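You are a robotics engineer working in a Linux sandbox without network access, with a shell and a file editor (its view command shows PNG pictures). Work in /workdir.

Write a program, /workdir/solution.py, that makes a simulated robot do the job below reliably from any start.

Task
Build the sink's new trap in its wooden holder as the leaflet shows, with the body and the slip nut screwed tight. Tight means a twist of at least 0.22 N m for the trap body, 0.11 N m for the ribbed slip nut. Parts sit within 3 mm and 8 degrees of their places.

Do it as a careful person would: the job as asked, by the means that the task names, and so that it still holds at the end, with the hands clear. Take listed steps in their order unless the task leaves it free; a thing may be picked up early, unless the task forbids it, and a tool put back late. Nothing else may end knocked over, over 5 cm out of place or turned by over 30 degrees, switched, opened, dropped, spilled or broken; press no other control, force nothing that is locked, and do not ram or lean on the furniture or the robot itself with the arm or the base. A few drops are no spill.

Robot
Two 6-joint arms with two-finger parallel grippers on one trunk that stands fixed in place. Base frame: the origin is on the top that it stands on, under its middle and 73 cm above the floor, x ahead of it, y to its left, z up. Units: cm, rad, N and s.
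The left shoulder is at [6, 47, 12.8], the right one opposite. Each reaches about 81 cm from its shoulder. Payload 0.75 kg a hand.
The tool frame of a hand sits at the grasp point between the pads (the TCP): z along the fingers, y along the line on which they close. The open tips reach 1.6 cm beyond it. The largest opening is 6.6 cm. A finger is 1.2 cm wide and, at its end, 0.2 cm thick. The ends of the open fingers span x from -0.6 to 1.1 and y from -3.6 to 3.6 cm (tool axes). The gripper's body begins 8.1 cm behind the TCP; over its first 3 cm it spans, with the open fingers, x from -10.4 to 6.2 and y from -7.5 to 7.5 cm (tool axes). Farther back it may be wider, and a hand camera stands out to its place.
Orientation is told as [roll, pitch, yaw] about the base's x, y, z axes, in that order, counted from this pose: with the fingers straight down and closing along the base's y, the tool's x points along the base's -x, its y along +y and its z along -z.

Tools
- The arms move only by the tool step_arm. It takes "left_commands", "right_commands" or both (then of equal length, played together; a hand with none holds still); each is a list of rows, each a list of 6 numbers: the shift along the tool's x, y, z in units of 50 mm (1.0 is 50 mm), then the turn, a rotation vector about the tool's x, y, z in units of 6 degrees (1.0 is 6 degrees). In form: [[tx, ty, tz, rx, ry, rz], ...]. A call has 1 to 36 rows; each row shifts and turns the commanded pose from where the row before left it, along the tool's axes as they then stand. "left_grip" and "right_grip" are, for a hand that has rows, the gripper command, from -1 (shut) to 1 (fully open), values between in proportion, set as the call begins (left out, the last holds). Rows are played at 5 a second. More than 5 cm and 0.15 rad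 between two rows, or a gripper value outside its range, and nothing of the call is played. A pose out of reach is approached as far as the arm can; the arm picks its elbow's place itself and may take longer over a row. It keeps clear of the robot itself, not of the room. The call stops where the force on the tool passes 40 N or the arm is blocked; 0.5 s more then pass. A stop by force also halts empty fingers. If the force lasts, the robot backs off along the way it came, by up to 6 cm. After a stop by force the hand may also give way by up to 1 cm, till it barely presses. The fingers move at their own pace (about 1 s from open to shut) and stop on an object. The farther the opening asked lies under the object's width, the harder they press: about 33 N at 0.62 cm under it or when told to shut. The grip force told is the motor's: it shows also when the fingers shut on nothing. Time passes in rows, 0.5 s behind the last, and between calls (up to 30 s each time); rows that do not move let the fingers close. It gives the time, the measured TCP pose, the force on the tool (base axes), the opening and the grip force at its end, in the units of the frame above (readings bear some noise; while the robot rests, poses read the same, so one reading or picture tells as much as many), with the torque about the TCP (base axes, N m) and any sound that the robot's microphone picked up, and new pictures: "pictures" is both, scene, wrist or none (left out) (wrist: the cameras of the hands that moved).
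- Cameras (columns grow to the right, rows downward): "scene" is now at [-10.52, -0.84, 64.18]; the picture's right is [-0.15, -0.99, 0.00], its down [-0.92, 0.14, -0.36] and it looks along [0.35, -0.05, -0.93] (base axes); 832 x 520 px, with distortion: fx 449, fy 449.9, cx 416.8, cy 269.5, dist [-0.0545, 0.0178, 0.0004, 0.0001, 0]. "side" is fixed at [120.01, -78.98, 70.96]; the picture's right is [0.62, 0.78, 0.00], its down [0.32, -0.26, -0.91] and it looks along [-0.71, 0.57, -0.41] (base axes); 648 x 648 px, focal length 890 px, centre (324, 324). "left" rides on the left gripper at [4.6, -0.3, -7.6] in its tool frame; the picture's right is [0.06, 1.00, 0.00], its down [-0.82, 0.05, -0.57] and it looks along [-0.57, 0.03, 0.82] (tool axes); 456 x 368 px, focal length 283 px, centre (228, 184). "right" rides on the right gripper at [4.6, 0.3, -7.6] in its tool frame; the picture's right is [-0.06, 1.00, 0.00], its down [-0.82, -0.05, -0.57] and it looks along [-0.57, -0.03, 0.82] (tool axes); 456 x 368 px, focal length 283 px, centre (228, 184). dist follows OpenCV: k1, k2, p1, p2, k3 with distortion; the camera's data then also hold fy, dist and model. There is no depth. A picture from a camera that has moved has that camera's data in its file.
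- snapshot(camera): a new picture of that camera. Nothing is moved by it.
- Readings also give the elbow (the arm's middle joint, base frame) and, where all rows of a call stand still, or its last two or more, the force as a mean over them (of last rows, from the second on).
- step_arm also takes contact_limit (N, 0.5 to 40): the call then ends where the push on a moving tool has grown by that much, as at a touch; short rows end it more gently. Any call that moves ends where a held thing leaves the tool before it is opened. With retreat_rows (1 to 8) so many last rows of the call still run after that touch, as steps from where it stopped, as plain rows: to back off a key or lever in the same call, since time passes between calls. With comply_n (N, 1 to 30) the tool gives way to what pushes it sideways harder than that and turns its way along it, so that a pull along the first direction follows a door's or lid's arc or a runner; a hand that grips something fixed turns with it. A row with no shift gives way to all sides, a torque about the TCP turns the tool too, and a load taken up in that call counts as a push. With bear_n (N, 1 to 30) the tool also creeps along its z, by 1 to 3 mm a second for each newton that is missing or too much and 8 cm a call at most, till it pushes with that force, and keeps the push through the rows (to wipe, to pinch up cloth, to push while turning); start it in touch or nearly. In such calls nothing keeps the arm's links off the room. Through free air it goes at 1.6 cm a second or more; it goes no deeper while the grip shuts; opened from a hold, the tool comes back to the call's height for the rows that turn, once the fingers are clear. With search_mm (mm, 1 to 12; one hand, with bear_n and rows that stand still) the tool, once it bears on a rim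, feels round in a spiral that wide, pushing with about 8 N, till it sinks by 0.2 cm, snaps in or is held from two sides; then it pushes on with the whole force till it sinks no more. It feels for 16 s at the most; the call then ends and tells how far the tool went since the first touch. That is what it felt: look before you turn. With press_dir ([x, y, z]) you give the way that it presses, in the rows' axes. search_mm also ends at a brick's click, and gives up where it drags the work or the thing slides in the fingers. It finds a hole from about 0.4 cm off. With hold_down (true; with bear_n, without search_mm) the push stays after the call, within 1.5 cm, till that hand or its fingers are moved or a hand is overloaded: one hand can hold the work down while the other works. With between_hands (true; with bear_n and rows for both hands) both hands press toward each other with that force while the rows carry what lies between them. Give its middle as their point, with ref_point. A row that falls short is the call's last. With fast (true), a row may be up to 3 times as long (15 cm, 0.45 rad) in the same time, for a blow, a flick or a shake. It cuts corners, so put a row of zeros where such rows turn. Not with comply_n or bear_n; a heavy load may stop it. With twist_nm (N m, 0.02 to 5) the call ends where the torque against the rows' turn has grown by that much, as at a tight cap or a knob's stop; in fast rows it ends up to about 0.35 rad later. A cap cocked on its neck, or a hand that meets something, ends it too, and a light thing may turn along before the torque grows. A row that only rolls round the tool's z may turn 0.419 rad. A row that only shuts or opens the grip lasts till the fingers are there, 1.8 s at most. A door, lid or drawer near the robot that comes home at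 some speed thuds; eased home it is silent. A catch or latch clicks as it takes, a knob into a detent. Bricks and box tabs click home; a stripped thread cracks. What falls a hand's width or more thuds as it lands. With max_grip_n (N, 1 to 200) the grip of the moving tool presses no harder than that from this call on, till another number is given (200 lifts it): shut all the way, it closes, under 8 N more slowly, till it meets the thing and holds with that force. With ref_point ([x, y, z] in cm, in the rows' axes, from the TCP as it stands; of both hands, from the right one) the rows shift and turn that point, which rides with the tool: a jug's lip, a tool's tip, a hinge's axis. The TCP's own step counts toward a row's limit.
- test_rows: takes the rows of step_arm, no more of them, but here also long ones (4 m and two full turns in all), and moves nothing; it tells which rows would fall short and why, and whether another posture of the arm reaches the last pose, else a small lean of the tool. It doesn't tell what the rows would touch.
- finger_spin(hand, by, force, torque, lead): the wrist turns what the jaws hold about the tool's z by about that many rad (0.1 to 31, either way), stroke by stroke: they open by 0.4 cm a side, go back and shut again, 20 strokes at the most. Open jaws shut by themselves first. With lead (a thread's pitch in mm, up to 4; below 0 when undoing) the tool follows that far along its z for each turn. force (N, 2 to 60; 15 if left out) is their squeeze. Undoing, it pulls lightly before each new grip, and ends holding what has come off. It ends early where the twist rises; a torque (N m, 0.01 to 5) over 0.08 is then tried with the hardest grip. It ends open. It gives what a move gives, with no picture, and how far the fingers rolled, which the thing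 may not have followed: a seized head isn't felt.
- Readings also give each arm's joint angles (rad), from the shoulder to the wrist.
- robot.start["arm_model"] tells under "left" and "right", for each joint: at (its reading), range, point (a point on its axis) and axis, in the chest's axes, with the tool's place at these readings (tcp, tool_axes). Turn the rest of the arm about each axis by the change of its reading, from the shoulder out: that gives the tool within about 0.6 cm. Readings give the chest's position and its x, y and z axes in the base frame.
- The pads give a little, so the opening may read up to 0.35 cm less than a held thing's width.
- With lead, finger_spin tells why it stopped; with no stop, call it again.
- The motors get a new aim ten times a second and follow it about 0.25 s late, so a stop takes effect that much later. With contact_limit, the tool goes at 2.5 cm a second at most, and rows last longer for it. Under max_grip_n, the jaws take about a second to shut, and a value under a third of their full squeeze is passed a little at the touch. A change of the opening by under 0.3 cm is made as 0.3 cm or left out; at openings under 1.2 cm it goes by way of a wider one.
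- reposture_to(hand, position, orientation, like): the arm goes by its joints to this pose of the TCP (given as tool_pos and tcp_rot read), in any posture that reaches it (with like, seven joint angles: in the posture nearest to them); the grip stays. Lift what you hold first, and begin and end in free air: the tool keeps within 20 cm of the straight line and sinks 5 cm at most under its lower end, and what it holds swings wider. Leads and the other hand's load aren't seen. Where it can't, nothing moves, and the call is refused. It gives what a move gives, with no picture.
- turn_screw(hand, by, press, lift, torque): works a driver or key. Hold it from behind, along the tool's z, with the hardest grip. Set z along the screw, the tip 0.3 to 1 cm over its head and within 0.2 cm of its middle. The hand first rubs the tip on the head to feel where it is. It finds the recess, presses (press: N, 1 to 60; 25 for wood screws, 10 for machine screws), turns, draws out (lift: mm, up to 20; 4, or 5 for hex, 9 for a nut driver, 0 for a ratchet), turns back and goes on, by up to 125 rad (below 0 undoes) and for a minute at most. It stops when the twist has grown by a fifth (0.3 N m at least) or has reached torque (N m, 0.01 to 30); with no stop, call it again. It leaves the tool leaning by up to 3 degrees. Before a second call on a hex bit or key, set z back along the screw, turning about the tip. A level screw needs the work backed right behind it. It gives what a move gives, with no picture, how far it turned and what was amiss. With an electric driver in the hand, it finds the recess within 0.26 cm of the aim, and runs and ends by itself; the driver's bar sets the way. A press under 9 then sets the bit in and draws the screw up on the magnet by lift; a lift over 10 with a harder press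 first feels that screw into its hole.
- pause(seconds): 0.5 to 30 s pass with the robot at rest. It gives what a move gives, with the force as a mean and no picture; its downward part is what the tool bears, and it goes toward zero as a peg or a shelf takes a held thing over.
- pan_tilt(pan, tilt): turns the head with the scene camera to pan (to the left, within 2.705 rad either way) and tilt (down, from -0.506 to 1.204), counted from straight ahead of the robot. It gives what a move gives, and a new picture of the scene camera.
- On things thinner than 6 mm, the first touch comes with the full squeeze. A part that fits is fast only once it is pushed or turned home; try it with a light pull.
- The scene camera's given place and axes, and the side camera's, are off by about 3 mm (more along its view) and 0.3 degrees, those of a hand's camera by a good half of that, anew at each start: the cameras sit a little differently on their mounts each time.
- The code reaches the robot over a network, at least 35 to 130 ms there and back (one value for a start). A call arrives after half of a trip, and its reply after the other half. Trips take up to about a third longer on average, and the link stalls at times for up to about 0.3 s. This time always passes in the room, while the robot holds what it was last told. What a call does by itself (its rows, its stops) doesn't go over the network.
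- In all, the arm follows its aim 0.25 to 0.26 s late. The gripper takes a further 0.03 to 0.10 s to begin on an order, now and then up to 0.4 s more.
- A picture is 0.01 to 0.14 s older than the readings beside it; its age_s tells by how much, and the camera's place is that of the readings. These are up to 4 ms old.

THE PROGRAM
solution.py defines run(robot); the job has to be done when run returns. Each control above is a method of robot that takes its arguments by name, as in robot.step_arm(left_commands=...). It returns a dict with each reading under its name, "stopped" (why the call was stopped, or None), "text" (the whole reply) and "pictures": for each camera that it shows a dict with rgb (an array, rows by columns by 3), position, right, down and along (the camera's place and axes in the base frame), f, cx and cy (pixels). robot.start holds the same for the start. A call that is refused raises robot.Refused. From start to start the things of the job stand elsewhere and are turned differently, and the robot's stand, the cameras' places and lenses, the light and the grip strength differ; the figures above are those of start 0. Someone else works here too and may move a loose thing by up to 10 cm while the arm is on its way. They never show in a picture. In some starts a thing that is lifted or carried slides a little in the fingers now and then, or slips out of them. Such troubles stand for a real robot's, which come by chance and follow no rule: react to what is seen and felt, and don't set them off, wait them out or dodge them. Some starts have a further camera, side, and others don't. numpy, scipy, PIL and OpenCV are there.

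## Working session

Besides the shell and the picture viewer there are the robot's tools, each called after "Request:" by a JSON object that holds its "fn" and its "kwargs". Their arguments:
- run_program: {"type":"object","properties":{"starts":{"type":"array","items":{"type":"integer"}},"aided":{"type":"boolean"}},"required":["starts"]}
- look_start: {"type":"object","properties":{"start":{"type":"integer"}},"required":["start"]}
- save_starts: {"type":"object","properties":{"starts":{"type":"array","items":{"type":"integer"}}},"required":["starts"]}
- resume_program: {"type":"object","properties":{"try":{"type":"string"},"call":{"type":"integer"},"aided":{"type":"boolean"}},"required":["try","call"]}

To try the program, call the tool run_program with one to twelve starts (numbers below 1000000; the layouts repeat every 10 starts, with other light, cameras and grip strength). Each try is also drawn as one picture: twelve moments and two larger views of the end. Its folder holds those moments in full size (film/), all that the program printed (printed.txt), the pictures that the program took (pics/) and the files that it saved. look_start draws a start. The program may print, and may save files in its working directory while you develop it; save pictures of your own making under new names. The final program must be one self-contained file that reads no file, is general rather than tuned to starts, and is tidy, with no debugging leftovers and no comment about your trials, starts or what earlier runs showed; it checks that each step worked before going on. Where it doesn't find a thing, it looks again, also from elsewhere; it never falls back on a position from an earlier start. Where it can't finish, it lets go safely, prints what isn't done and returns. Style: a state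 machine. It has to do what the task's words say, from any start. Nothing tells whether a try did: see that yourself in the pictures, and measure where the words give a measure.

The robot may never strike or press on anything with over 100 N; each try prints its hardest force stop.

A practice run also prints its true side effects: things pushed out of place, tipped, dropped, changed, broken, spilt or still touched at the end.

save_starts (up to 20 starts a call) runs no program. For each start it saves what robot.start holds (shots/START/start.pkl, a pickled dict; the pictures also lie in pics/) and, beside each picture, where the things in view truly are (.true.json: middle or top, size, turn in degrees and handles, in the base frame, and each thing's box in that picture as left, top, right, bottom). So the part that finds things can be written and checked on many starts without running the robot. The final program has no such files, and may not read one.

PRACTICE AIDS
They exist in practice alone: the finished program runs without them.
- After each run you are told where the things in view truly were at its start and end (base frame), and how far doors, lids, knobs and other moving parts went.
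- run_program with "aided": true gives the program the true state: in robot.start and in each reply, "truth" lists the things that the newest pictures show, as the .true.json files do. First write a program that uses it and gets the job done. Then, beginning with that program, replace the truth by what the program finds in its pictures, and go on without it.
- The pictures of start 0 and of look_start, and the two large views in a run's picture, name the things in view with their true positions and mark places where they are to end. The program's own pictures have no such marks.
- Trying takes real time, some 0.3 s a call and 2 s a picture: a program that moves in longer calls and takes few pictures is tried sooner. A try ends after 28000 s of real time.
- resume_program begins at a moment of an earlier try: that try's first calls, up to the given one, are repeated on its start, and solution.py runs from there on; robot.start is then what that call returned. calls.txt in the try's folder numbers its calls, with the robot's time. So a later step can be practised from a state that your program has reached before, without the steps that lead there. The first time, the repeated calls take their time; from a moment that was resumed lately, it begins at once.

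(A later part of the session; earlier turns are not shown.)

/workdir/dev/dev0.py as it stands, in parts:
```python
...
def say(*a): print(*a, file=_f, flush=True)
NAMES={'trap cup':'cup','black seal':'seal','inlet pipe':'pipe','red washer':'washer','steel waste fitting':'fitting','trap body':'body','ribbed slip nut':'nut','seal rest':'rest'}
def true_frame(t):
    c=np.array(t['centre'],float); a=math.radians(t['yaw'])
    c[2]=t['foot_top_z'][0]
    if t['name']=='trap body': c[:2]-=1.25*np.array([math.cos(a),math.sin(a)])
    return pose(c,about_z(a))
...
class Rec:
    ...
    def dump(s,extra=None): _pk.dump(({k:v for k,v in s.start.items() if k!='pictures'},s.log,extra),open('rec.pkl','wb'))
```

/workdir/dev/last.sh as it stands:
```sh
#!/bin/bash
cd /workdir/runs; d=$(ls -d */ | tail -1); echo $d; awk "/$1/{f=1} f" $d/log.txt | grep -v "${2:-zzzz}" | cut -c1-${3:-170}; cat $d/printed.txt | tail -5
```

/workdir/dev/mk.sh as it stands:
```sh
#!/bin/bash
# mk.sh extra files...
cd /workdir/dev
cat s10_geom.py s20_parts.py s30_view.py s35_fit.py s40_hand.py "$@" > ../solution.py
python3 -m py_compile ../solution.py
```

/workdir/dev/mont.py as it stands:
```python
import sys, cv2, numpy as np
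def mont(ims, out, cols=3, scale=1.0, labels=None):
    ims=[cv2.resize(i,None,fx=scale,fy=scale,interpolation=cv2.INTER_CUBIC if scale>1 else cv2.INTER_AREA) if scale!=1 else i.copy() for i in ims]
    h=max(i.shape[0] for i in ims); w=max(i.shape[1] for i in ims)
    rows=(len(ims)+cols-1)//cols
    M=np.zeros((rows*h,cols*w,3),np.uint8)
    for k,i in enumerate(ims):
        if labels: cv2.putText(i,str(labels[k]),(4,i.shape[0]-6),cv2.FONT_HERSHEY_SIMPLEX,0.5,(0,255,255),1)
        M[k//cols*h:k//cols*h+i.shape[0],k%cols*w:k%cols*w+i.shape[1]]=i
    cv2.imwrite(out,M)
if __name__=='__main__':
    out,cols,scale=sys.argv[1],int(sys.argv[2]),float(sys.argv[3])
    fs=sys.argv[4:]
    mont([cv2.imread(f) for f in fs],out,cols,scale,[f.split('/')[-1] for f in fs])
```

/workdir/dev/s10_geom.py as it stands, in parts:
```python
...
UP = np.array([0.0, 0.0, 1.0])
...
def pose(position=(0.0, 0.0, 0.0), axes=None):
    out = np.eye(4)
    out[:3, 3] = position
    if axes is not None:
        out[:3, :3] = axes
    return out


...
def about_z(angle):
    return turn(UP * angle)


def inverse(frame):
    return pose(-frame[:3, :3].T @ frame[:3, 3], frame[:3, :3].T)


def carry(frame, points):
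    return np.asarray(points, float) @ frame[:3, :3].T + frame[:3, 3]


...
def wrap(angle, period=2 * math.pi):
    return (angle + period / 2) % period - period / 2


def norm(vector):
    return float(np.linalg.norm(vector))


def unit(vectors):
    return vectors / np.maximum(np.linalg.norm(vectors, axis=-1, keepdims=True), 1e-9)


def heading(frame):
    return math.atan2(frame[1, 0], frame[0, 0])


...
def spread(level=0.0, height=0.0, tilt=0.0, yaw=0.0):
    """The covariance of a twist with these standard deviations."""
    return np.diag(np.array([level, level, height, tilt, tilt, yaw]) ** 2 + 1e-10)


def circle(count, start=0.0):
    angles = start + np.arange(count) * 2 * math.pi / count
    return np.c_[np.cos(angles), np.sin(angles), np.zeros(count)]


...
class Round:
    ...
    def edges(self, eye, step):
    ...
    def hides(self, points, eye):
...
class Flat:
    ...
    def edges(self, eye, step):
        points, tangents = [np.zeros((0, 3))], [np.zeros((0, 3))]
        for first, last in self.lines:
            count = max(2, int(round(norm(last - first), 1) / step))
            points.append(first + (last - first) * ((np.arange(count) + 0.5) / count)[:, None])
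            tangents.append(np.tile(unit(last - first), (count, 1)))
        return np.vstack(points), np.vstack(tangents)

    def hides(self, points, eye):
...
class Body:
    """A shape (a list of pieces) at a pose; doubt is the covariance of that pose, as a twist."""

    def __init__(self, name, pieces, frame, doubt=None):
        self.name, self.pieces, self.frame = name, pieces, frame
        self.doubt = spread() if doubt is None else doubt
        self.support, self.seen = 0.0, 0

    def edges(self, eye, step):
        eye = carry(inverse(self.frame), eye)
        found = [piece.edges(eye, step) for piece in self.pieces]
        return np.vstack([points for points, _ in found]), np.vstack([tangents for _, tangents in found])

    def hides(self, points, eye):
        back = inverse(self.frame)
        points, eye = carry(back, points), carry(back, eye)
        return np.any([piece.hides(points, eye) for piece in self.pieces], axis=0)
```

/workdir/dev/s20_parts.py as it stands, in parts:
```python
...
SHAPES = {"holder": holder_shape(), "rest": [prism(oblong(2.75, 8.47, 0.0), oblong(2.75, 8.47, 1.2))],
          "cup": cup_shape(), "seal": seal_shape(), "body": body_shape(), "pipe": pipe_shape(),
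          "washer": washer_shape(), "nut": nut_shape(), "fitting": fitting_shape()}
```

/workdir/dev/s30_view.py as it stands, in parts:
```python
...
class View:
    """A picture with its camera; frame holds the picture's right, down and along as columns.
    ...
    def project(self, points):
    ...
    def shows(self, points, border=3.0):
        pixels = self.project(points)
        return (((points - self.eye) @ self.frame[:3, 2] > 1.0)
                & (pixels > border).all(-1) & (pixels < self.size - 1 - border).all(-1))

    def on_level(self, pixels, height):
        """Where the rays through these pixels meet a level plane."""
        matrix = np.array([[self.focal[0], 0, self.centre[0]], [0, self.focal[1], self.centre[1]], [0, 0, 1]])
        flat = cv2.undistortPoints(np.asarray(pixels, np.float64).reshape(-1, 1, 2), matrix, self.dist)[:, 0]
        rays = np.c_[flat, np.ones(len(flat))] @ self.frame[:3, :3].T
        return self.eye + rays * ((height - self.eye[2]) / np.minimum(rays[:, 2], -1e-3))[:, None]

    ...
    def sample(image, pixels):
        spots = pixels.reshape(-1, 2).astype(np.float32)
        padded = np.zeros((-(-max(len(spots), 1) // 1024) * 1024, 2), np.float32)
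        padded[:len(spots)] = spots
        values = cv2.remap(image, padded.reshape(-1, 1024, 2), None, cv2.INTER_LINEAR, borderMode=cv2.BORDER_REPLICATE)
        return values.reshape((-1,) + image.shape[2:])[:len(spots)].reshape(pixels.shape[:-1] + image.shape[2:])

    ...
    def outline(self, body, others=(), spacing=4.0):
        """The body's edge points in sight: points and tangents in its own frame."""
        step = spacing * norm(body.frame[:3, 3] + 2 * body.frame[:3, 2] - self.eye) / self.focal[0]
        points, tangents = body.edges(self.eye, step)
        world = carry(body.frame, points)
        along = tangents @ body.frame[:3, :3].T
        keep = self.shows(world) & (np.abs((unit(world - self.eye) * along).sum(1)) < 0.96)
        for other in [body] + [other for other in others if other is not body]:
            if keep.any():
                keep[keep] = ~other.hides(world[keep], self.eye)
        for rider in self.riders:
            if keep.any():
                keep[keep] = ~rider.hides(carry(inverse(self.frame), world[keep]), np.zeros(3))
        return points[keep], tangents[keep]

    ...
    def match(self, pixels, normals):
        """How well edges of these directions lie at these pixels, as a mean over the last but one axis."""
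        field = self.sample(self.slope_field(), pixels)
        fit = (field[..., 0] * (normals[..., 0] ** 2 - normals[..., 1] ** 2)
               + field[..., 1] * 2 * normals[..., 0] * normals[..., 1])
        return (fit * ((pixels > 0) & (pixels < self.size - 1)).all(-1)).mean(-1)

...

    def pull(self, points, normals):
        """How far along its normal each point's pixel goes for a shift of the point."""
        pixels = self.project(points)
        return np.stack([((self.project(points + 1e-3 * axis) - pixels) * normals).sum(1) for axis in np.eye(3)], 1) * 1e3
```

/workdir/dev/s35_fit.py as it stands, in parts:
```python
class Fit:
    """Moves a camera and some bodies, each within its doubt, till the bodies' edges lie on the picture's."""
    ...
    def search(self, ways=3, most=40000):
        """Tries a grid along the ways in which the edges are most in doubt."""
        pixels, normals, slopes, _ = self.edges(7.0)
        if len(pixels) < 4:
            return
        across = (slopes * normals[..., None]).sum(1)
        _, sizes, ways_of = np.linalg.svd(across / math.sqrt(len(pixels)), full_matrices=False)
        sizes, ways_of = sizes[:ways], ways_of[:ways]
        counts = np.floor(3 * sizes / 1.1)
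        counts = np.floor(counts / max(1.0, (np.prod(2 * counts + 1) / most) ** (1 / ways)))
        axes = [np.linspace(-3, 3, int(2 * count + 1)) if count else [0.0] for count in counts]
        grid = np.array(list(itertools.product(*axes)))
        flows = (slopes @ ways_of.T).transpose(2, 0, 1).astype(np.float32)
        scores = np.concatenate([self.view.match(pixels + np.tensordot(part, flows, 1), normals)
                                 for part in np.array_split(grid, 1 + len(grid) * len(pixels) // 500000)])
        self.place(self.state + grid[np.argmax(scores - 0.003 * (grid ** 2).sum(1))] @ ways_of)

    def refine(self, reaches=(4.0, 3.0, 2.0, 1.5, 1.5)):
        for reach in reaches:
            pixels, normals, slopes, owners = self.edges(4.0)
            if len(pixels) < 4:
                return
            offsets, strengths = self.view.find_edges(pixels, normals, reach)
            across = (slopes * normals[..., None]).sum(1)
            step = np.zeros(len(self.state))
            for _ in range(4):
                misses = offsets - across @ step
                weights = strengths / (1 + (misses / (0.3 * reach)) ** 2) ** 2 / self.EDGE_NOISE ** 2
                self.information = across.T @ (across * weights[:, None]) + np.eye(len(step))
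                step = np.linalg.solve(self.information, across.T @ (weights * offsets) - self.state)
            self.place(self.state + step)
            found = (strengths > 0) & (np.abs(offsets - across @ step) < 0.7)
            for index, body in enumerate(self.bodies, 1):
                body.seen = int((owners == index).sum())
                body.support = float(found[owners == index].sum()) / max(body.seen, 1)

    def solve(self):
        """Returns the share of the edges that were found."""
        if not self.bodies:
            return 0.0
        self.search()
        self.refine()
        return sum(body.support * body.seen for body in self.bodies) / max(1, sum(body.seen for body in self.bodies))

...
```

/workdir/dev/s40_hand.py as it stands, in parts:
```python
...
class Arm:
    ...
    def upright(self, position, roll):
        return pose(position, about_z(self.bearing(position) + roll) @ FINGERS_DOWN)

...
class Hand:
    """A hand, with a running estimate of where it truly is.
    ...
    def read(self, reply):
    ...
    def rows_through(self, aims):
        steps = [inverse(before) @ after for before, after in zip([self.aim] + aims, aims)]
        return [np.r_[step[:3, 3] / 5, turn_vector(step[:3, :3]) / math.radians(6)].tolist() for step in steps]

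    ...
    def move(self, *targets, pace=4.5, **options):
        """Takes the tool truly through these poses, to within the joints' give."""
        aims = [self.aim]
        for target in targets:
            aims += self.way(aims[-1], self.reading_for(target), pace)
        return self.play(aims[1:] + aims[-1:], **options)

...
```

```bash
cd /workdir; dev/last.sh . "zzz" 170
```

```text
023_start7/
t612.3 F[-0.6, -2.3, -1.5] T[0.11, 0.01, 0.05] w4.95 g19 stop=None {}
t613.1 F[1.0, 1.6, 0.9] T[-0.09, 0.06, 0.07] w4.95 g19 stop=None {}
t613.9 F[-0.2, -0.6, -1.6] T[0.18, -0.06, 0.16] w4.95 g19 stop=None {}
t614.8 F[0.9, 1.4, 1.1] T[-0.16, 0.1, 0.3] w4.95 g19 stop=None {}
t615.5 F[0.3, -1.6, -1.6] T[0.09, -0.08, 0.65] w4.95 g20 stop=None {}
  open t617.5 F[-0.5, 2.5, 0.4] T[-0.04, 0.0, 0.1] w6.60 g0 stop=None {}
  look 1 nut_left q0.69 holder 0.67/138 pipe 0.68/110 nut 0.71/150   hand chg mm [ 0.  -0.2 -0.5] deg [ 0. -0. -0.]
   truth nut [14.0, -5.0, 12.4] [5.1, 5.1, 2.4] yaw 101.0 tilt 0 [11.2, 13.6]
   truth body [15.0, -4.2, 9.0] [8.2, 5.7, 6.8] yaw 40.0 tilt 0 [5.6, 12.4]
  look 2 fitting_hover q0.83 fitting 0.83/118   hand chg mm [ 0.5 -0.4  1.6] deg [-0. -0. -0.]
  look 3 fitting_near q0.90 fitting 0.90/148   hand chg mm [0.4 0.2 0.6] deg [0. 0. 0.]
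  look 4 fitting_close q0.94 fitting 0.94/186   hand chg mm [-0.3 -0.  -0.4] deg [ 0.1 -0.2 -0. ]
  look 5 fitting_at q0.94 fitting 0.94/200   hand chg mm [ 0.2 -0.1  0.1] deg [ 0.1 -0.1 -0. ]
  at mm [ 0.1 -0.4  0.2] deg [ 0.  -0.2  0.1]
  grip t649.6 F[0.0, 0.2, 3.8] T[-0.06, -0.06, 0.02] w5.28 g32 stop=None {}
  held 6 fitting q0.93 179 in tool [ 0.29 -0.01  4.1 ] axis [-0.24  0.24]
  look 7 fitting_grip q0.00    hand chg mm [0. 0. 0.] deg [ 0. -0.  0.]
  held 8 fitting q0.94 179 in tool [ 0.29 -0.    4.09] axis [-0.22  0.2 ]
  look 9 fitting_up q0.00    hand chg mm [0. 0. 0.] deg [ 0. -0. -0.]
  up t652.1 F[-0.4, -1.1, -2.7] T[-0.04, -0.05, 0.1] w5.28 g32 stop=None {}
  open t663.0 F[-1.4, 5.0, 0.9] T[0.02, 0.08, -0.05] w6.58 g0 stop=None {}
  look 10 fitting_put q0.69 holder 0.52/156 fitting 0.94/111   hand chg mm [ 0.   0.1 -0.2] deg [ 0.  -0.  -0.1]
CHECKPOINT fit0 670.5
  look 11 fitting_hover q0.78 holder 0.72/60 fitting 0.81/126   hand chg mm [0.4 0.4 0.1] deg [0.  0.  0.1]
  look 12 fitting_near q0.72 holder 0.66/59 fitting 0.75/148   hand chg mm [-0.2 -0.1 -0.1] deg [ 0. -0.  0.]
  look 13 fitting_close q0.68 holder 0.50/66 fitting 0.75/190   hand chg mm [ 0.   0.2 -0. ] deg [ 0. -0. -0.]
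  look 14 fitting_at q0.74 holder 0.55/64 fitting 0.80/202   hand chg mm [-0.3 -0.1 -0. ] deg [ 0.1 -0.1 -0. ]
  at mm [-0.7 -0.2  0.4] deg [ 0.  -0.2 -0.1]
  grip t691.9 F[-1.0, -5.6, 2.7] T[0.09, -0.04, 0.06] w5.35 g32 stop=None {}
  held 15 fitting q0.69 184 in tool [0.19 0.11 4.04] axis [ 0.15 -0.94]
  look 16 fitting_grip q0.00  BAD [('holder', 0.49)] hand chg mm [0. 0. 0.] deg [ 0. -0. -0.]
  held 17 fitting q0.68 184 in tool [0.18 0.11 4.06] axis [ 0.32 -0.91]
  look 18 fitting_up q0.76 holder 0.76/67   hand chg mm [-0. -0. -0.] deg [-0.  0. -0.]
  up t694.5 F[0.4, 0.1, -4.0] T[0.06, 0.05, -0.11] w5.35 g32 stop=None {}
  held 19 fitting q0.78 182 in tool [0.19 0.07 4.02] axis [-0.29 -1.38]
  look 20 fitting_back q0.79 holder 0.79/111   hand chg mm [0.4 0.1 0.5] deg [ 0.  -0.1  0. ]
  target [14.02 -4.98 10.25] [0.29 0.18]
  held 21 fitting q0.80 181 in tool [0.18 0.08 4.01] axis [-0.13 -1.43]
  look 22 fitting_over q0.64 holder 0.60/80 nut 0.67/95   hand chg mm [ 0.2 -0.2 -0.2] deg [-0.   0.1  0. ]
  target [14.02 -4.98 10.25] [0.29 0.18]
  held 23 fitting q0.80 181 in tool [0.17 0.08 4.02] axis [ 0.1  -1.54]
  look 24 fitting_pre q0.63 holder 0.60/84 nut 0.67/94   hand chg mm [0.  0.2 0. ] deg [ 0. -0. -0.]
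    low mm [ 0.5 -0.1 20. ] deg [0.7 0.4 0. ] F [0.5 1.2 1.6] 
    in mm [ 0.1 -0.4 15.1] deg [0.6 0.4 0. ] F [1.4 2.6 1.8] 
    in mm [-0.4  0.  14. ] deg [0.6 0.4 0. ] F [0.4 2.2 0.9] 
    in mm [ 0.   0.4 12.5] deg [0.6 0.3 0. ] F [ 0.3 -0.5  1. ] 
    in mm [0.  0.5 9.7] deg [0.6 0.3 0. ] F [1.7 2.7 2.1] 
    in mm [-0.2  0.6  7.5] deg [0.6 0.3 0. ] F [1.9 2.2 1.5] 
    in mm [-0.2  0.6  5. ] deg [0.6 0.3 0. ] F [0.4 1.6 1.1] 
    in mm [-0.1  0.7  1.8] deg [0.6 0.3 0. ] F [0.2 1.7 0.8] 
    in mm [-0.4  0.6 -0.3] deg [0.7 0.2 0. ] F [1.9 4.6 7.8] 
    in mm [-0.5  0.8 -0.4] deg [ 0.7 -0.1  0. ] F [0.4 5.5 9.2] 
    in mm [-0.4  0.8 -0.4] deg [ 0.8 -0.6  0. ] F [-0.3  4.4 10.6] 
    in mm [-0.4  1.2 -0.4] deg [ 0.8 -1.1  0. ] F [ 0.9  2.5 13.3] 
  held 25 fitting q0.75 181 in tool [0.19 0.1  4.04] axis [-0.23 -1.8 ]
  look 26 fitting_in q0.64 holder 0.63/94 nut 0.65/100   hand chg mm [ 0.1 -0.4  0.1] deg [ 0.1 -0.  -0. ]
   truth fitting [14.0, -4.9, 18.0] [5.6, 5.6, 3.9] yaw 140.0 tilt 0 [16.1, 20.0]
  open t719.2 F[0.5, 1.0, 0.4] T[-0.07, 0.06, 0.01] w6.58 g0 stop=None {}
  look 27 fit_left q0.73 holder 0.65/79 nut 0.58/65 fitting 0.83/151   hand chg mm [-0.1  0.3 -0.1] deg [ 0. -0.  0.]
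   truth fitting [14.0, -5.0, 18.0] [5.6, 5.6, 3.9] yaw 140.0 tilt 0 [16.1, 20.0]
   truth pipe [14.0, -5.0, 13.9] [3.1, 3.1, 7.5] yaw -149.0 tilt 0 [10.2, 17.7]
  look 28 end q0.71 holder 0.65/280 pipe 0.55/20 nut 0.76/104 fitting 0.84/102   hand chg mm [ 0.3 -0.2  0.2] deg [ 0.   0.  -0.1]
```

```bash
cd /workdir; python3 dev/mont.py /workdir/v/m.jpg 3 0.62 shots/{0,1,2,3,4,5,6,7,8}/pics/000_scene.png; ls runs/005_start6/pics | head -40; cat shots/1/pics/000_scene.true.json | head -c 1800
```

```text
000_left.json
000_left.png
000_right.json
000_right.png
000_scene.json
000_scene.png
000_side.json
000_side.png
006_scene.json
006_scene.png
007_left.json
007_left.png
008_left.json
008_left.png
009_left.json
009_left.png
011_left.json
011_left.png
012_left.json
012_left.png
013_left.json
013_left.png
015_left.json
015_left.png
016_left.json
016_left.png
017_left.json
017_left.png
019_left.json
019_left.png
020_left.json
020_left.png
021_left.json
021_left.png
023_left.json
023_left.png
024_left.json
024_left.png
025_left.json
025_left.png
{"time_s": 0.0, "things": [{"name": "trap cup", "centre": [4.5, 11.6, 3.0], "size": [5.8, 5.8, 6.0], "yaw": -155.0, "tilt": 0, "foot_top_z": [0.0, 6.0], "box": [388, 336, 421, 372]}, {"name": "black seal", "centre": [16.1, 28.0, 1.4], "size": [5.7, 5.7, 0.4], "yaw": -59.0, "tilt": 0, "foot_top_z": [1.2, 1.6], "box": [345, 264, 373, 289]}, {"name": "inlet pipe", "centre": [15.2, 14.5, 3.8], "size": [3.1, 3.1, 7.5], "yaw": -157.0, "tilt": 0, "foot_top_z": [0.0, 7.5], "box": [406, 283, 423, 314]}, {"name": "red washer", "centre": [10.1, -10.2, 0.4], "size": [4.0, 4.0, 0.8], "yaw": 46.0, "tilt": 0, "foot_top_z": [0.0, 0.8], "box": [512, 367, 535, 390]}, {"name": "steel waste fitting", "centre": [7.0, -18.3, 2.0], "size": [5.6, 5.6, 3.9], "yaw":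 -90.0, "tilt": 0, "foot_top_z": [0.0, 3.9], "box": [553, 393, 587, 428]}, {"name": "trap body", "centre": [27.1, 45.0, 3.4], "size": [8.2, 5.7, 6.8], "yaw": 58.0, "tilt": 0, "foot_top_z": [0.0, 6.8], "box": [305, 194, 335, 231]}, {"name": "ribbed slip nut", "centre": [19.2, -14.9, 1.2], "size": [5.1, 5.1, 2.4], "yaw": 44.0, "tilt": 0, "foot_top_z": [0.0, 2.4], "box": [546, 329, 577, 358]}, {"name": "trap leaflet", "centre": [37.6, 14.2, 13.3], "size": [42.0, 19.3, 26.5], "yaw": -91.0, "tilt": 0, "foot_top_z": [0.0, 26.5], "box": [357, 96, 600, 293]}, {"name": "seal rest", "centre": [16.1, 28.0, 0.6], "size": [2.8, 8.5, 1.2], "yaw": -59.0, "tilt": 0, "foot_top_z": [0.0, 1.2], "box": [352, 259, 367, 297]}]}
```

View /workdir/v/m.jpg

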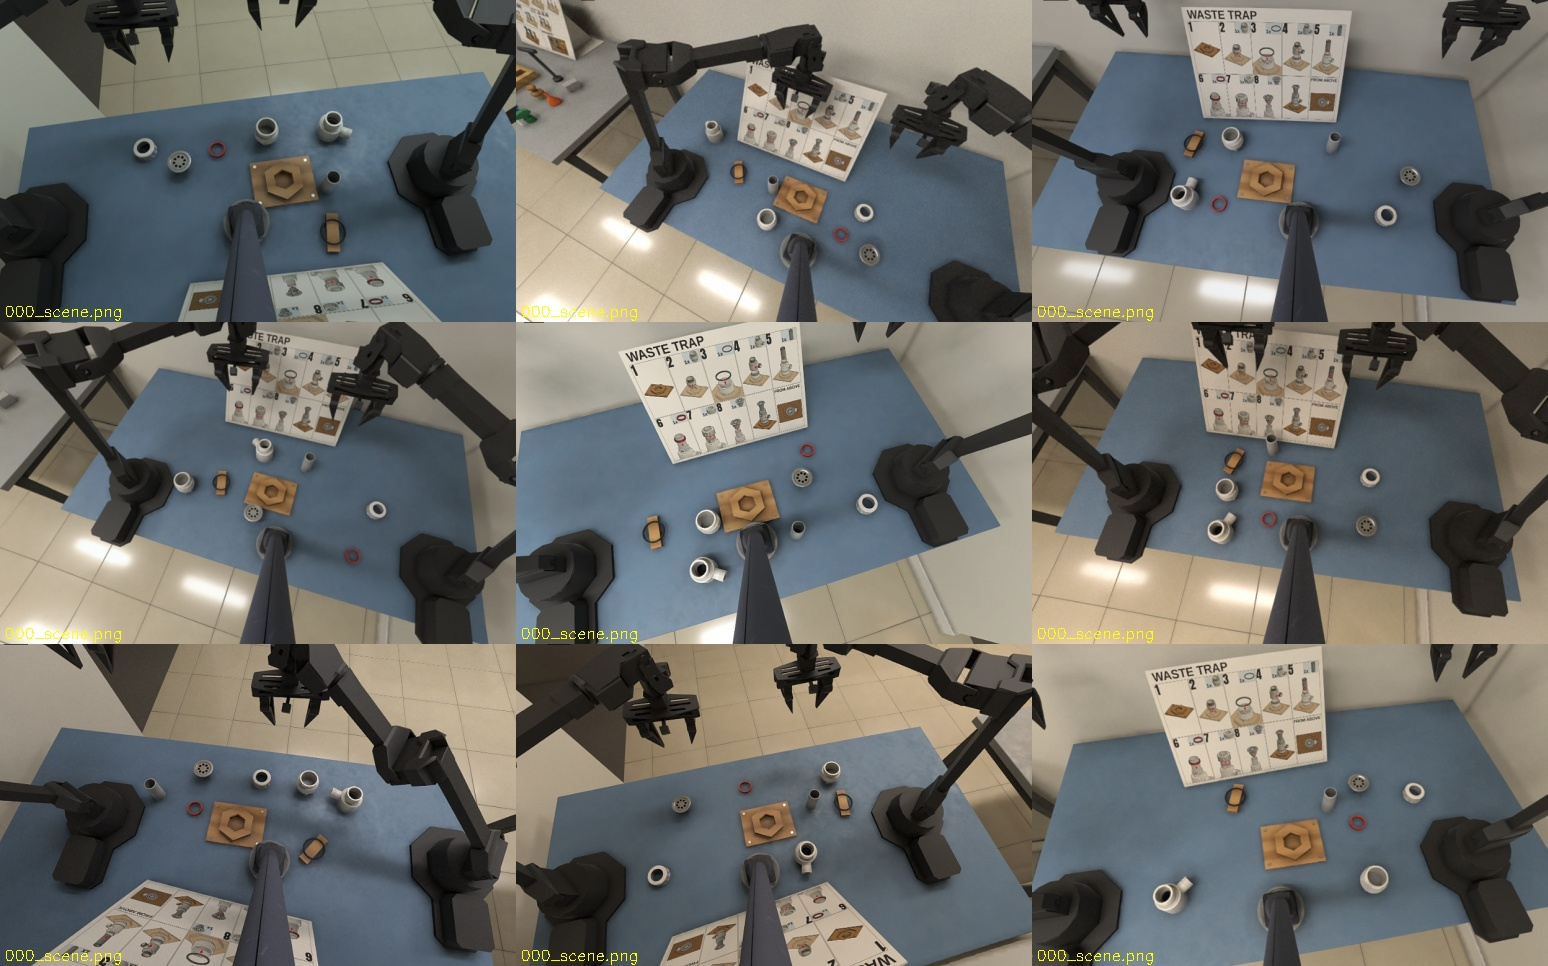

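```bash
cd /workdir/dev; cat > e11.py <<'EOF'
def run(robot):
    H=Hand(robot,'right'); L=Hand(robot,'left')
    L.move(L.arm.upright(np.array([24,34,26.]),0)); H.move(H.arm.upright(np.array([24,-30,26.]),0))
    out=[]
    def probe(p):
        rolls=np.arange(-2.8,2.81,0.2)
        aims=[H.arm.upright(np.array([p[0]+(8 if abs(p[1])<20 else 0),p[1],22.]),0),H.arm.upright(p,0),H.arm.upright(p,-1.4)]+[H.arm.upright(p,r) for r in rolls]
        r=robot.test_rows(right_commands=H.rows_through(aims))
        r={k:v for k,v in r.items() if k!='pictures'}
        out.append((p,r)); say(p,r['text'][:600].replace('\n',' | '))
    for z in (2,6.5,13,20):
        for p in ((8,0),(11,0),(14,0),(6,-7),(0,-9),(0,-12),(-5,-10)): probe(np.array(p+(z,),float))
    for z in (2,7,14):
        for p in ((6,-35),(6,-32),(6,-29),(19,-47),(22,-47),(-4,-34)): probe(np.array(p+(z,),float))
    _pk.dump(out,open('probe.pkl','wb'))
EOF
./mk.sh dev0.py e11.py
```

```text
(no output)
```

Request:
{"fn": "run_program", "kwargs": {"starts": [7], "aided": true}}

```text
start 7: the program ran to its end; ended at 10 s after 48 calls; force stops 0; side effects: none; picture: runs/024_start7/film.png
truly, at the start (base frame, cm): trap cup middle [24.9, -27.8, 3.0], turned -67.0 degrees; black seal middle [15.0, -29.1, 1.4], turned 81.0 degrees; inlet pipe middle [16.8, -19.4, 3.8], turned -154.0 degrees; red washer middle [27.6, -0.7, 0.4], turned 39.0 degrees; steel waste fitting middle [24.5, 18.7, 2.0], turned 140.0 degrees; trap body middle [1.1, -12.8, 3.4], turned 167.0 degrees; ribbed slip nut middle [5.7, 27.2, 1.2], turned 89.0 degrees; seal rest middle [15.0, -29.1, 0.6], turned 81.0 degrees
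truly, at the end (base frame, cm): trap cup middle [24.9, -27.8, 3.0], turned -67.0 degrees; black seal middle [15.0, -29.1, 1.4], turned 81.0 degrees; inlet pipe middle [16.8, -19.4, 3.8], turned -154.0 degrees; red washer middle [27.6, -0.7, 0.4], turned 39.0 degrees; steel waste fitting middle [24.5, 18.7, 2.0], turned 140.0 degrees; trap body middle [1.1, -12.8, 3.4], turned 167.0 degrees; ribbed slip nut middle [5.7, 27.2, 1.2], turned 89.0 degrees; seal rest middle [15.0, -29.1, 0.6], turned 81.0 degrees
```

```bash
cd /workdir; dev/last.sh . "zzz" 420 | head -24
```

```text
024_start7/
[8. 0. 2.] right hand would fall short: row 2, 3, 4, 5, 6, 7, 8, 9, 10, 11, 12, 13, 14, 15, 16, 17, 18, 19, 20, 21, 22, 23, 24, 25, 26, 27, 28, 29, 30, 31, 32 (row 2: the arm would meet the robot's body; short by 2.9 cm and 0.017 rad; no clear posture reaches the last pose from here)
[11.  0.  2.] right hand would fall short: row 26, 27, 28, 29, 30, 31, 32 (row 26: the arm would meet the robot's body; short by 0.0 cm and 0.227 rad; another posture of the arm reaches the last pose)
[14.  0.  2.] every row is in reach
[ 6. -7.  2.] right hand would fall short: row 3, 4, 5, 6, 7, 8, 9, 10, 11, 12, 13, 14, 15, 16, 17, 18, 20, 21, 22, 23, 24, 25, 26, 27, 28, 29, 30, 31, 32 (row 3: the arm would meet the robot's body; short by 0.3 cm and 1.396 rad; no clear posture reaches the last pose from here; it does with the tool turned by [0.175, 0.489, 0.017] rad about the base axes)
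[ 0. -9.  2.] right hand would fall short: row 2, 3, 4, 5, 6, 7, 8, 9, 10, 11, 12, 13, 14, 16, 17, 18, 19, 20, 21, 22, 23, 24, 25, 26, 27, 28, 29, 30, 31, 32 (row 2: the arm would meet the robot's body; short by 6.3 cm and 0.052 rad; another posture of the arm reaches the last pose)
[  0. -12.   2.] right hand would fall short: row 2, 3, 17, 18, 19, 20, 21, 22, 23, 24, 25, 26, 27, 28, 29, 30, 31, 32 (row 2: the arm would meet the robot's body; short by 5.1 cm and 0.052 rad; another posture of the arm reaches the last pose)
[ -5. -10.   2.] right hand would fall short: row 2, 3, 4, 5, 6, 7, 9, 10, 11, 13, 14, 15, 16, 17, 18, 19, 20, 21, 22, 23, 24, 25, 26, 27, 28, 29, 30, 31, 32 (row 2: the arm would meet the robot's body; short by 14.5 cm and 0.14 rad; another posture of the arm reaches the last pose)
[8.  0.  6.5] right hand would fall short: row 3, 4, 5, 6, 7, 8, 9, 10, 11, 12, 13, 14, 15, 16, 17, 18, 19, 20, 21, 22, 23, 24, 25, 26, 27, 28, 29, 30, 31, 32 (row 3: the arm would meet the robot's body; short by 0.1 cm and 1.396 rad; no clear posture reaches the last pose from here; it does with the tool turned by [0.105, 0.244, 0.0] rad about the base axes)
[11.   0.   6.5] every row is in reach
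[14.   0.   6.5] every row is in reach
[ 6.  -7.   6.5] right hand would fall short: row 21, 22, 23, 24, 25, 26, 27, 28, 29, 30, 31, 32 (row 21: the arm would meet the robot's body; short by 0.0 cm and 0.122 rad; another posture of the arm reaches the last pose)
[ 0.  -9.   6.5] right hand would fall short: row 2, 3, 4, 5, 6, 7, 8, 9, 10, 11, 12, 13, 17, 18, 19, 20, 21, 22, 23, 24, 25, 26, 27, 28, 29, 30, 31, 32 (row 2: the arm would meet the robot's body; short by 3.9 cm and 0.052 rad; another posture of the arm reaches the last pose)
[  0.  -12.    6.5] right hand would fall short: row 2, 3, 17, 18, 19, 20, 21, 22, 23, 24, 25, 26, 27, 28, 29, 30, 31, 32 (row 2: the arm would meet the robot's body; short by 2.8 cm and 0.035 rad; another posture of the arm reaches the last pose)
[ -5.  -10.    6.5] right hand would fall short: row 2, 3, 14, 15, 16, 17, 18, 19, 20, 21, 22, 23, 24, 25, 26, 27, 28, 29, 30, 31, 32 (row 2: the arm would meet the robot's body; short by 11.1 cm and 0.14 rad; another posture of the arm reaches the last pose)
[ 8.  0. 13.] right hand would fall short: row 26, 27, 28, 29, 30, 31, 32 (row 26: the arm would meet the robot's body; short by 0.0 cm and 0.244 rad; another posture of the arm reaches the last pose)
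[11.  0. 13.] every row is in reach
[14.  0. 13.] every row is in reach
[ 6. -7. 13.] right hand would fall short: row 23, 24, 25, 26, 27, 28, 29, 30, 31, 32 (row 23: the arm would meet the robot's body; short by 0.0 cm and 0.244 rad; another posture of the arm reaches the last pose)
[ 0. -9. 13.] right hand would fall short: row 2, 18, 19, 20, 21, 22, 23, 24, 25, 26, 27, 28, 29, 30, 31, 32 (row 2: the arm would meet the robot's body; short by 1.3 cm and 0.017 rad; another posture of the arm reaches the last pose)
[  0. -12.  13.] right hand would fall short: row 2, 19, 20, 21, 22, 23, 24, 25, 26, 27, 28, 29, 30, 31, 32 (row 2: the arm would meet the robot's body; short by 0.4 cm and 0.0 rad; another posture of the arm reaches the last pose)
[ -5. -10.  13.] right hand would fall short: row 2, 3, 15, 16, 17, 18, 19, 20, 21, 22, 23, 24, 25, 26, 27, 28, 29, 30, 31, 32 (row 2: the arm would meet the robot's body; short by 7.0 cm and 0.122 rad; another posture of the arm reaches the last pose)
[ 8.  0. 20.] every row is in reach
[11.  0. 20.] every row is in reach
```

```bash
cd /workdir; dev/last.sh . "zzz" 900 | sed -n '30,48p' | sed 's/right hand would fall short: row//' | python3 -c "
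import sys,re
for l in sys.stdin:
    m=re.match(r'(\[.*?\])(.*?)(\(.*)?$',l.strip()); rows=[int(x) for x in re.findall(r'\d+',m.group(2))]
    print(m.group(1),''.join('x' if i in rows else '.' for i in range(1,33)),(m.group(3) or '')[:110])
"; python3 dev/mont.py /workdir/v/m.jpg 2 1.1 shots/7/pics/000_side.png shots/0/pics/000_side.png
```

```text
[  6. -35.   2.] .xxxxxxxxxxxxxxxxxxxxxxxxxxxxxxx (row 2: the arm would meet the robot's body; short by 5.8 cm and 0.0 rad; no clear posture reaches the last po
[  6. -32.   2.] ..xxxxxxxxxxxxx....xxxxxxxxxxxxx (row 3: the arm would meet the robot's body; short by 0.0 cm and 0.838 rad; no clear posture reaches the last 
[  6. -29.   2.] ................................ 
[ 19. -47.   2.] .xxxxxxxxxxxxxxxxxxxxxxxxxxxxxxx (row 2: the arm would meet the robot's body; short by 2.6 cm and 0.0 rad; no clear posture reaches the last po
[ 22. -47.   2.] ..xxxxxxxxxxxxx.....xxxxxxxxxxxx (row 3: the arm would meet the robot's body; short by 0.0 cm and 0.908 rad; another posture of the arm reaches
[ -4. -34.   2.] ..xxxxxxxxxxxxx.....xxxxxxxxxxxx (row 3: the arm would meet the robot's body; short by 0.0 cm and 0.803 rad; another posture of the arm reaches
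[  6. -35.   7.] .xxxxxxxxxxxxxxxxxxxxxxxxxxxxxxx (row 2: the arm would meet the robot's body; short by 0.8 cm and 0.0 rad; no clear posture reaches the last po
[  6. -32.   7.] ..xxxxxxxxxxx........xxxxxxxxxxx (row 3: the arm would meet the robot's body; short by 0.0 cm and 0.384 rad; another posture of the arm reaches
[  6. -29.   7.] ................................ 
[ 19. -47.   7.] ..xxxxxxxxxxxxxxx..xxxxxxxxxxxxx (row 3: the arm would meet the robot's body; short by 0.0 cm and 1.239 rad; no clear posture reaches the last 
[ 22. -47.   7.] ................................ 
[ -4. -34.   7.] ..xxxxxxxxxxx..........xxxxxxxxx (row 3: the arm would meet the robot's body; short by 0.0 cm and 0.367 rad; another posture of the arm reaches
[  6. -35.  14.] ................................ 
[  6. -32.  14.] ................................ 
[  6. -29.  14.] ................................ 
[ 19. -47.  14.] ................................ 
[ 22. -47.  14.] ................................ 
[ -4. -34.  14.] ................................ 
```

View /workdir/v/m.jpg

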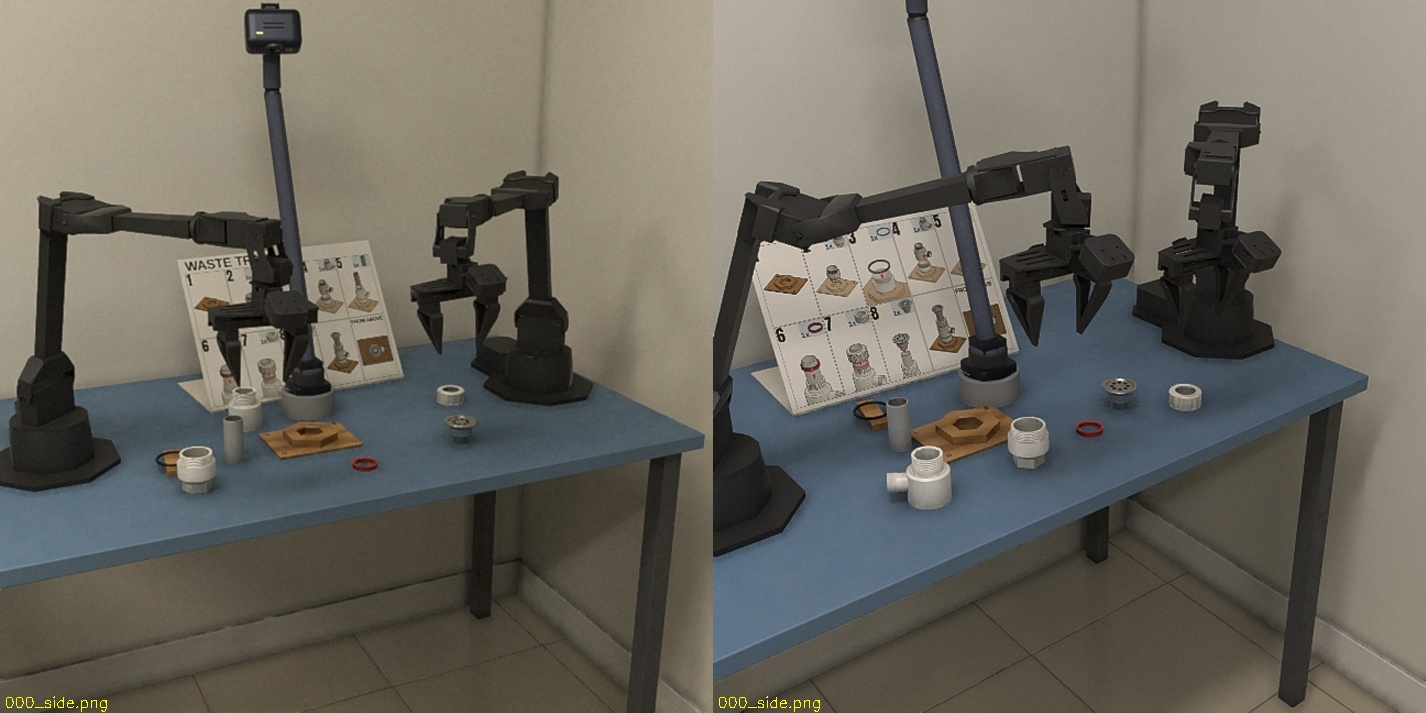

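```bash
cd /workdir/dev; cat lib.py; cat > s50_scene.py <<'EOF'
# ---------------------------------------------------------------- finding things


def lattice(xs, ys, step):
    x, y = np.meshgrid(np.arange(xs[0], xs[1] + 1e-6, step), np.arange(ys[0], ys[1] + 1e-6, step), indexing="ij")
    return np.stack([x, y, np.zeros_like(x)], -1)


def disc(radius):
    return cv2.getStructuringElement(cv2.MORPH_ELLIPSE, (2 * radius + 1, 2 * radius + 1))


class Scan:
    """Looks through one view for things on the table, by their colours and edges."""

    STEP = 0.5
    GRID = lattice((-35, 65), (-75, 75), STEP)

    def __init__(self, view):
        self.view = view
        middle = self.GRID[(np.abs(self.GRID - (14, 0, 0)) < (15, 40, 1)).all(-1)]
        shades = np.log(view.smooth + 6)
        shades -= np.median(view.sample(shades, view.project(middle[view.sees(middle)])), axis=0)
        warm, red, light = shades[..., 0] - shades[..., 2], shades[..., 0] - shades[..., 1], shades.mean(2)
        table = (np.abs(warm) < 0.17) & (light > -0.7)
        masks = {"table": table, "red": red > 0.6, "wood": (warm > 0.55) & (red > 0.2) & (red <= 0.6),
                 "dark": (light < -0.45) & (red <= 0.6), "pale": ~table & (warm <= 0.55), "paper": ~table & (light > -0.4)}
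        self.masks = {name: mask.astype(np.float32) for name, mask in masks.items()}

    def share(self, colour, points):
        return self.view.sample(self.masks[colour], self.view.project(points)) * self.view.shows(points)

    def patches(self, colour, height, closing, opening):
        """The outlines of this colour's patches, as if they lay at that height, the largest first."""
        mask = (self.share(colour, self.GRID + UP * height) > 0.5).astype(np.uint8)
        return self.outlines(cv2.morphologyEx(mask, cv2.MORPH_CLOSE, disc(closing)), opening)

    def outlines(self, mask, opening):
        mask = cv2.morphologyEx(mask, cv2.MORPH_OPEN, disc(opening))
        found = sorted(cv2.findContours(mask, cv2.RETR_EXTERNAL, cv2.CHAIN_APPROX_SIMPLE)[0], key=cv2.contourArea)
        return [self.GRID[line[:, 0, 1], line[:, 0, 0], :2].astype(np.float32) for line in reversed(found)]

    def table_outline(self):
        patches = [patch for patch in self.patches("table", 0.0, 1, 5) if cv2.contourArea(patch) > 300]
        return ConvexHull(np.vstack(patches)).equations

    def leaflet_outline(self, table):
        """The patch of the table that the standing leaflet covers in this view, if any."""
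        paper = (self.share("paper", self.GRID) > 0.5) & (distance(table, self.GRID[..., :2]) < -2.5)
        wood = cv2.morphologyEx((self.share("wood", self.GRID) > 0.5).astype(np.uint8), cv2.MORPH_OPEN, disc(3))
        mask = cv2.morphologyEx((paper & (wood == 0)).astype(np.uint8), cv2.MORPH_CLOSE, disc(1))
        patches = self.outlines(mask, 7)
        patches = [patch for patch in patches if min(norm(a - b) for a in patch for b in patches[0]) < 20]
        return cv2.approxPolyDP(cv2.convexHull(np.vstack(patches)), 1.0, True)[:, 0] if patches else None

    def wooden(self, name, least_area, most_area, long_axis):
        """The wooden thing of this size whose edges fit best."""
        found = []
        for patch in self.patches("wood", 0.8, 2, 1):
            if least_area < cv2.contourArea(cv2.convexHull(patch)) < most_area:
                middle, size, angle = cv2.minAreaRect(patch)
                yaw = math.radians(angle) + (size[0] < size[1]) * math.pi / 2 - long_axis
                body = Body(name, SHAPES[name], pose(middle + (0,), about_z(yaw)), spread(0.5, yaw=0.06))
                Fit(self.view, [body]).solve()
                found.append(body)
        return max(found, key=lambda body: body.support * min(body.seen, 40), default=None)

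    def spots(self, colour, height, table, known):
        """Places where something of this colour shows with some table round it."""
        points = self.GRID + UP * height
        free = (distance(table, self.GRID[..., :2]) < 0) & self.view.shows(points)
        free[free] = self.view.sees(points[free], known)
        inner = cv2.blur(self.share(colour, points) * free, (7, 7))
        around = cv2.blur(self.share("table", points), (25, 25))
        return self.GRID[::5, ::5][((inner > 0.08) & (around > 0.25))[::5, ::5]]

    def likeness(self, body, colour, known):
        """From 0 to 1: its edges are there, it has the right colour, and that colour ends where it does."""
        middle = self.view.project(carry(body.frame, [0, 0, HEIGHTS[body.name] / 2]))
        points = lattice((-9, 9), (-9, 9), 0.25) + np.r_[self.view.on_level(middle, 0.0)[0, :2], 0.0]
        flat = points.reshape(-1, 3)
        inside = body.hides(flat, self.view.eye).reshape(points.shape[:2])
        open_to_view = self.view.sees(flat, known).reshape(inside.shape)
        near, band = (cv2.dilate(inside.astype(np.uint8), disc(width)) > 0 for width in (1, 5))
        shares = self.share(colour, points)
        cover, spill = (shares[where & open_to_view].sum() / max(1, (where & open_to_view).sum())
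                        for where in (inside, band & ~near))
        return body.support * cover * (1 - spill)

    def candidates(self, name, colour, lies, table, known):
        """The likeliest poses of a part, as (likeness, body); lies are its possible poses about the origin."""
        trials = []
        middle = carry(lies[0], [0, 0, HEIGHTS[name] / 2])
        for spot in self.spots(colour, middle[2], table, known):
            body = Body(name, SHAPES[name], pose(spot) @ lies[0], spread(0.55))
            trials.append((Fit(self.view, [body], known).search(2), body))
        found = []
        for _, first in sorted(trials, key=lambda trial: -trial[0]):
            if len(found) < 5 and all(norm(first.frame[:3, 3] - body.frame[:3, 3]) > 1.0 for _, body in found):
                turned = [Body(name, first.pieces, first.frame @ inverse(lies[0]) @ lie, spread(0.15, yaw=0.12 * (len(lies) > 1))) for lie in lies]
                body = max(turned, key=lambda body: Fit(self.view, [body], known).search())
                Fit(self.view, [body], known).refine()
                found.append((self.likeness(body, colour, known), body))
        return found
EOF
python3 - <<'EOF'
import re
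p='/workdir/dev/s30_view.py'; s=open(p).read()
s=s.replace('''    def on_level(self, pixels, height):''','''    def sees(self, points, bodies=()):
        """Which of these points are in the picture and hidden neither by the bodies nor by the riders."""
        seen = self.shows(points)
        for body in bodies:
            if seen.any():
                seen[seen] = ~body.hides(points[seen], self.eye)
        for rider in self.riders:
            if seen.any():
                seen[seen] = ~rider.hides(carry(inverse(self.frame), points[seen]), np.zeros(3))
        return seen

    def on_level(self, pixels, height):''')
a=s.index("        keep = self.shows(world) &"); b=s.index("        return points[keep], tangents[keep]")
s=s[:a]+'''        keep = self.sees(world, [body] + [other for other in others if other is not body])
        keep &= np.abs((unit(world - self.eye) * along).sum(1)) < 0.96
'''+s[b:]
a=s.index("    def pull(self"); s=s[:a].rstrip()+"\n\n\n"
open(p,'w').write(s)
p='/workdir/dev/s35_fit.py'; s=open(p).read()
s=s.replace('''        """Tries a grid along the ways in which the edges are most in doubt."""
        pixels, normals, slopes, _ = self.edges(7.0)
        if len(pixels) < 4:
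            return
''','''        """Tries a grid along the ways in which the edges are most in doubt; returns the best match."""
        if not self.bodies:
            return 0.0
        pixels, normals, slopes, _ = self.edges(7.0)
        if len(pixels) < 4:
            return 0.0
''').replace('''(grid ** 2).sum(1))] @ ways_of)
''','''(grid ** 2).sum(1))] @ ways_of)
        return float(scores.max())
''').replace('''        for reach in reaches:
            pixels''','''        for reach in reaches if self.bodies else ():
            pixels''').replace('''        if not self.bodies:
            return 0.0
        self.search()''','''        self.search()''')
open(p,'w').write(s)
p='/workdir/dev/s10_geom.py'; s=open(p).read()
s=s.replace('''def circle(count''','''def distance(planes, points):
    """How far points lie outside a convex block, given by its planes; below zero inside."""
    return (points @ planes[:, :-1].T + planes[:, -1]).max(-1)


def circle(count''')
s=s.replace('''        points, eye = carry(back, points), carry(back, eye)
        return np.any([piece.hides(points, eye) for piece in self.pieces], axis=0)''','''        points, eye = carry(back, points), carry(back, eye)
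        hidden = np.linalg.norm(np.cross(unit(points - eye), eye), axis=1) < self.REACH
        if hidden.any():
            hidden[hidden] = np.any([piece.hides(points[hidden], eye) for piece in self.pieces], axis=0)
        return hidden''').replace('''as a twist."""

    def __init__(self, name''','''as a twist."""

    REACH = 10.0

    def __init__(self, name''')
open(p,'w').write(s)
p='/workdir/dev/s20_parts.py'; s=open(p).read()
s=s.rstrip()+'''
HEIGHTS = {"cup": 6.0, "seal": 0.4, "body": 6.8, "pipe": 7.5, "washer": 0.8, "nut": 2.4, "fitting": 3.9}


'''
open(p,'w').write(s)
EOF
cat > lib.py <<'EOF'
import os,glob,pickle,json
for _f in sorted(glob.glob('/workdir/dev/s[0-9][0-9]_*.py')): exec(compile(open(_f).read(),_f,'exec'))
os.chdir('/workdir/v'); exec(open('/workdir/dev/dev0.py').read())
def load(n):
    st=pickle.load(open('/workdir/shots/%d/start.pkl'%n,'rb')); T={t['name']:t for t in json.load(open('/workdir/shots/%d/pics/000_scene.true.json'%n))['things']}
    return st,{NAMES.get(k,k):t for k,t in T.items()}
EOF
cat > d1.py <<'EOF'
exec(open('/workdir/dev/lib.py').read())
import sys,time
COL=dict(cup='pale',seal='dark',body='pale',pipe='pale',washer='red',nut='pale',fitting='pale')
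for n in map(int,sys.argv[1:]):
    st,T=load(n); v=View(st['pictures']['scene']); t0=time.time(); S=Scan(v); tab=S.table_outline(); lf=S.leaflet_outline(tab)
    h=S.wooden('holder',110,260,0); r=S.wooden('rest',12,50,math.pi/2)
    print(n,'holder',h.frame[:2,3],'%.1f'%math.degrees(heading(h.frame)),'%.2f'%h.support,'rest',r.frame[:2,3]-T['rest']['centre'][:2],'%.1f'%wrap(math.degrees(heading(r.frame))-T['rest']['yaw'],180),'%.2f'%r.support,'leaf',None if lf is None else lf.tolist(),T.get('trap leaflet',{}).get('centre'))
    for name in COL:
        lies=[pose((0,0,1.2*(name=='seal')),about_z(a)) for a in (np.arange(24)*math.pi/12 if name=='body' else [0])]
        t1=time.time(); C=sorted(S.candidates(name,COL[name],lies,tab,[h]),key=lambda c:-c[0]); tf=true_frame(T[name])
        def who(b): 
            k=min(COL,key=lambda k:norm(true_frame(T[k])[:2,3]-b.frame[:2,3])); d=norm(true_frame(T[k])[:2,3]-b.frame[:2,3]); return '%s(%.1f)'%(k if d<4 else '-',d)
        print('   ',name,' '.join('%.2f/%.2f %s'%(s,b.support,who(b)) for s,b in C[:3]),'yaw %.0f'%math.degrees(wrap(heading(C[0][1].frame)-heading(tf))) if name=='body' else '','%.1fs'%(time.time()-t1))
EOF
python3 d1.py 0 1 3 5
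```

```text
import pickle,sys,json,os,glob
_cwd=os.getcwd(); os.chdir('/workdir/v')
for f in ['s10_geom','s20_parts','s30_view','s35_fit','s40_hand','dev0']: exec(open('/workdir/dev/'+f+'.py').read())
os.chdir(_cwd)
from mont import mont
def tool_frame(r,h): return pose(r[h+'_tool_pos'],Rotation.from_euler('xyz',r[h+'_tcp_rot']).as_matrix()@FINGERS_DOWN)Traceback (most recent call last):
  File "/workdir/dev/d1.py", line 7, in <module>
    print(n,'holder',h.frame[:2,3],'%.1f'%math.degrees(heading(h.frame)),'%.2f'%h.support,'rest',r.frame[:2,3]-T['rest']['centre'][:2],'%.1f'%wrap(math.degrees(heading(r.frame))-T['rest']['yaw'],180),'%.2f'%r.support,'leaf',None if lf is None else lf.tolist(),T.get('trap leaflet',{}).get('centre'))
                                                                                                               ~^^^^^^^^
KeyError: 'rest'
```

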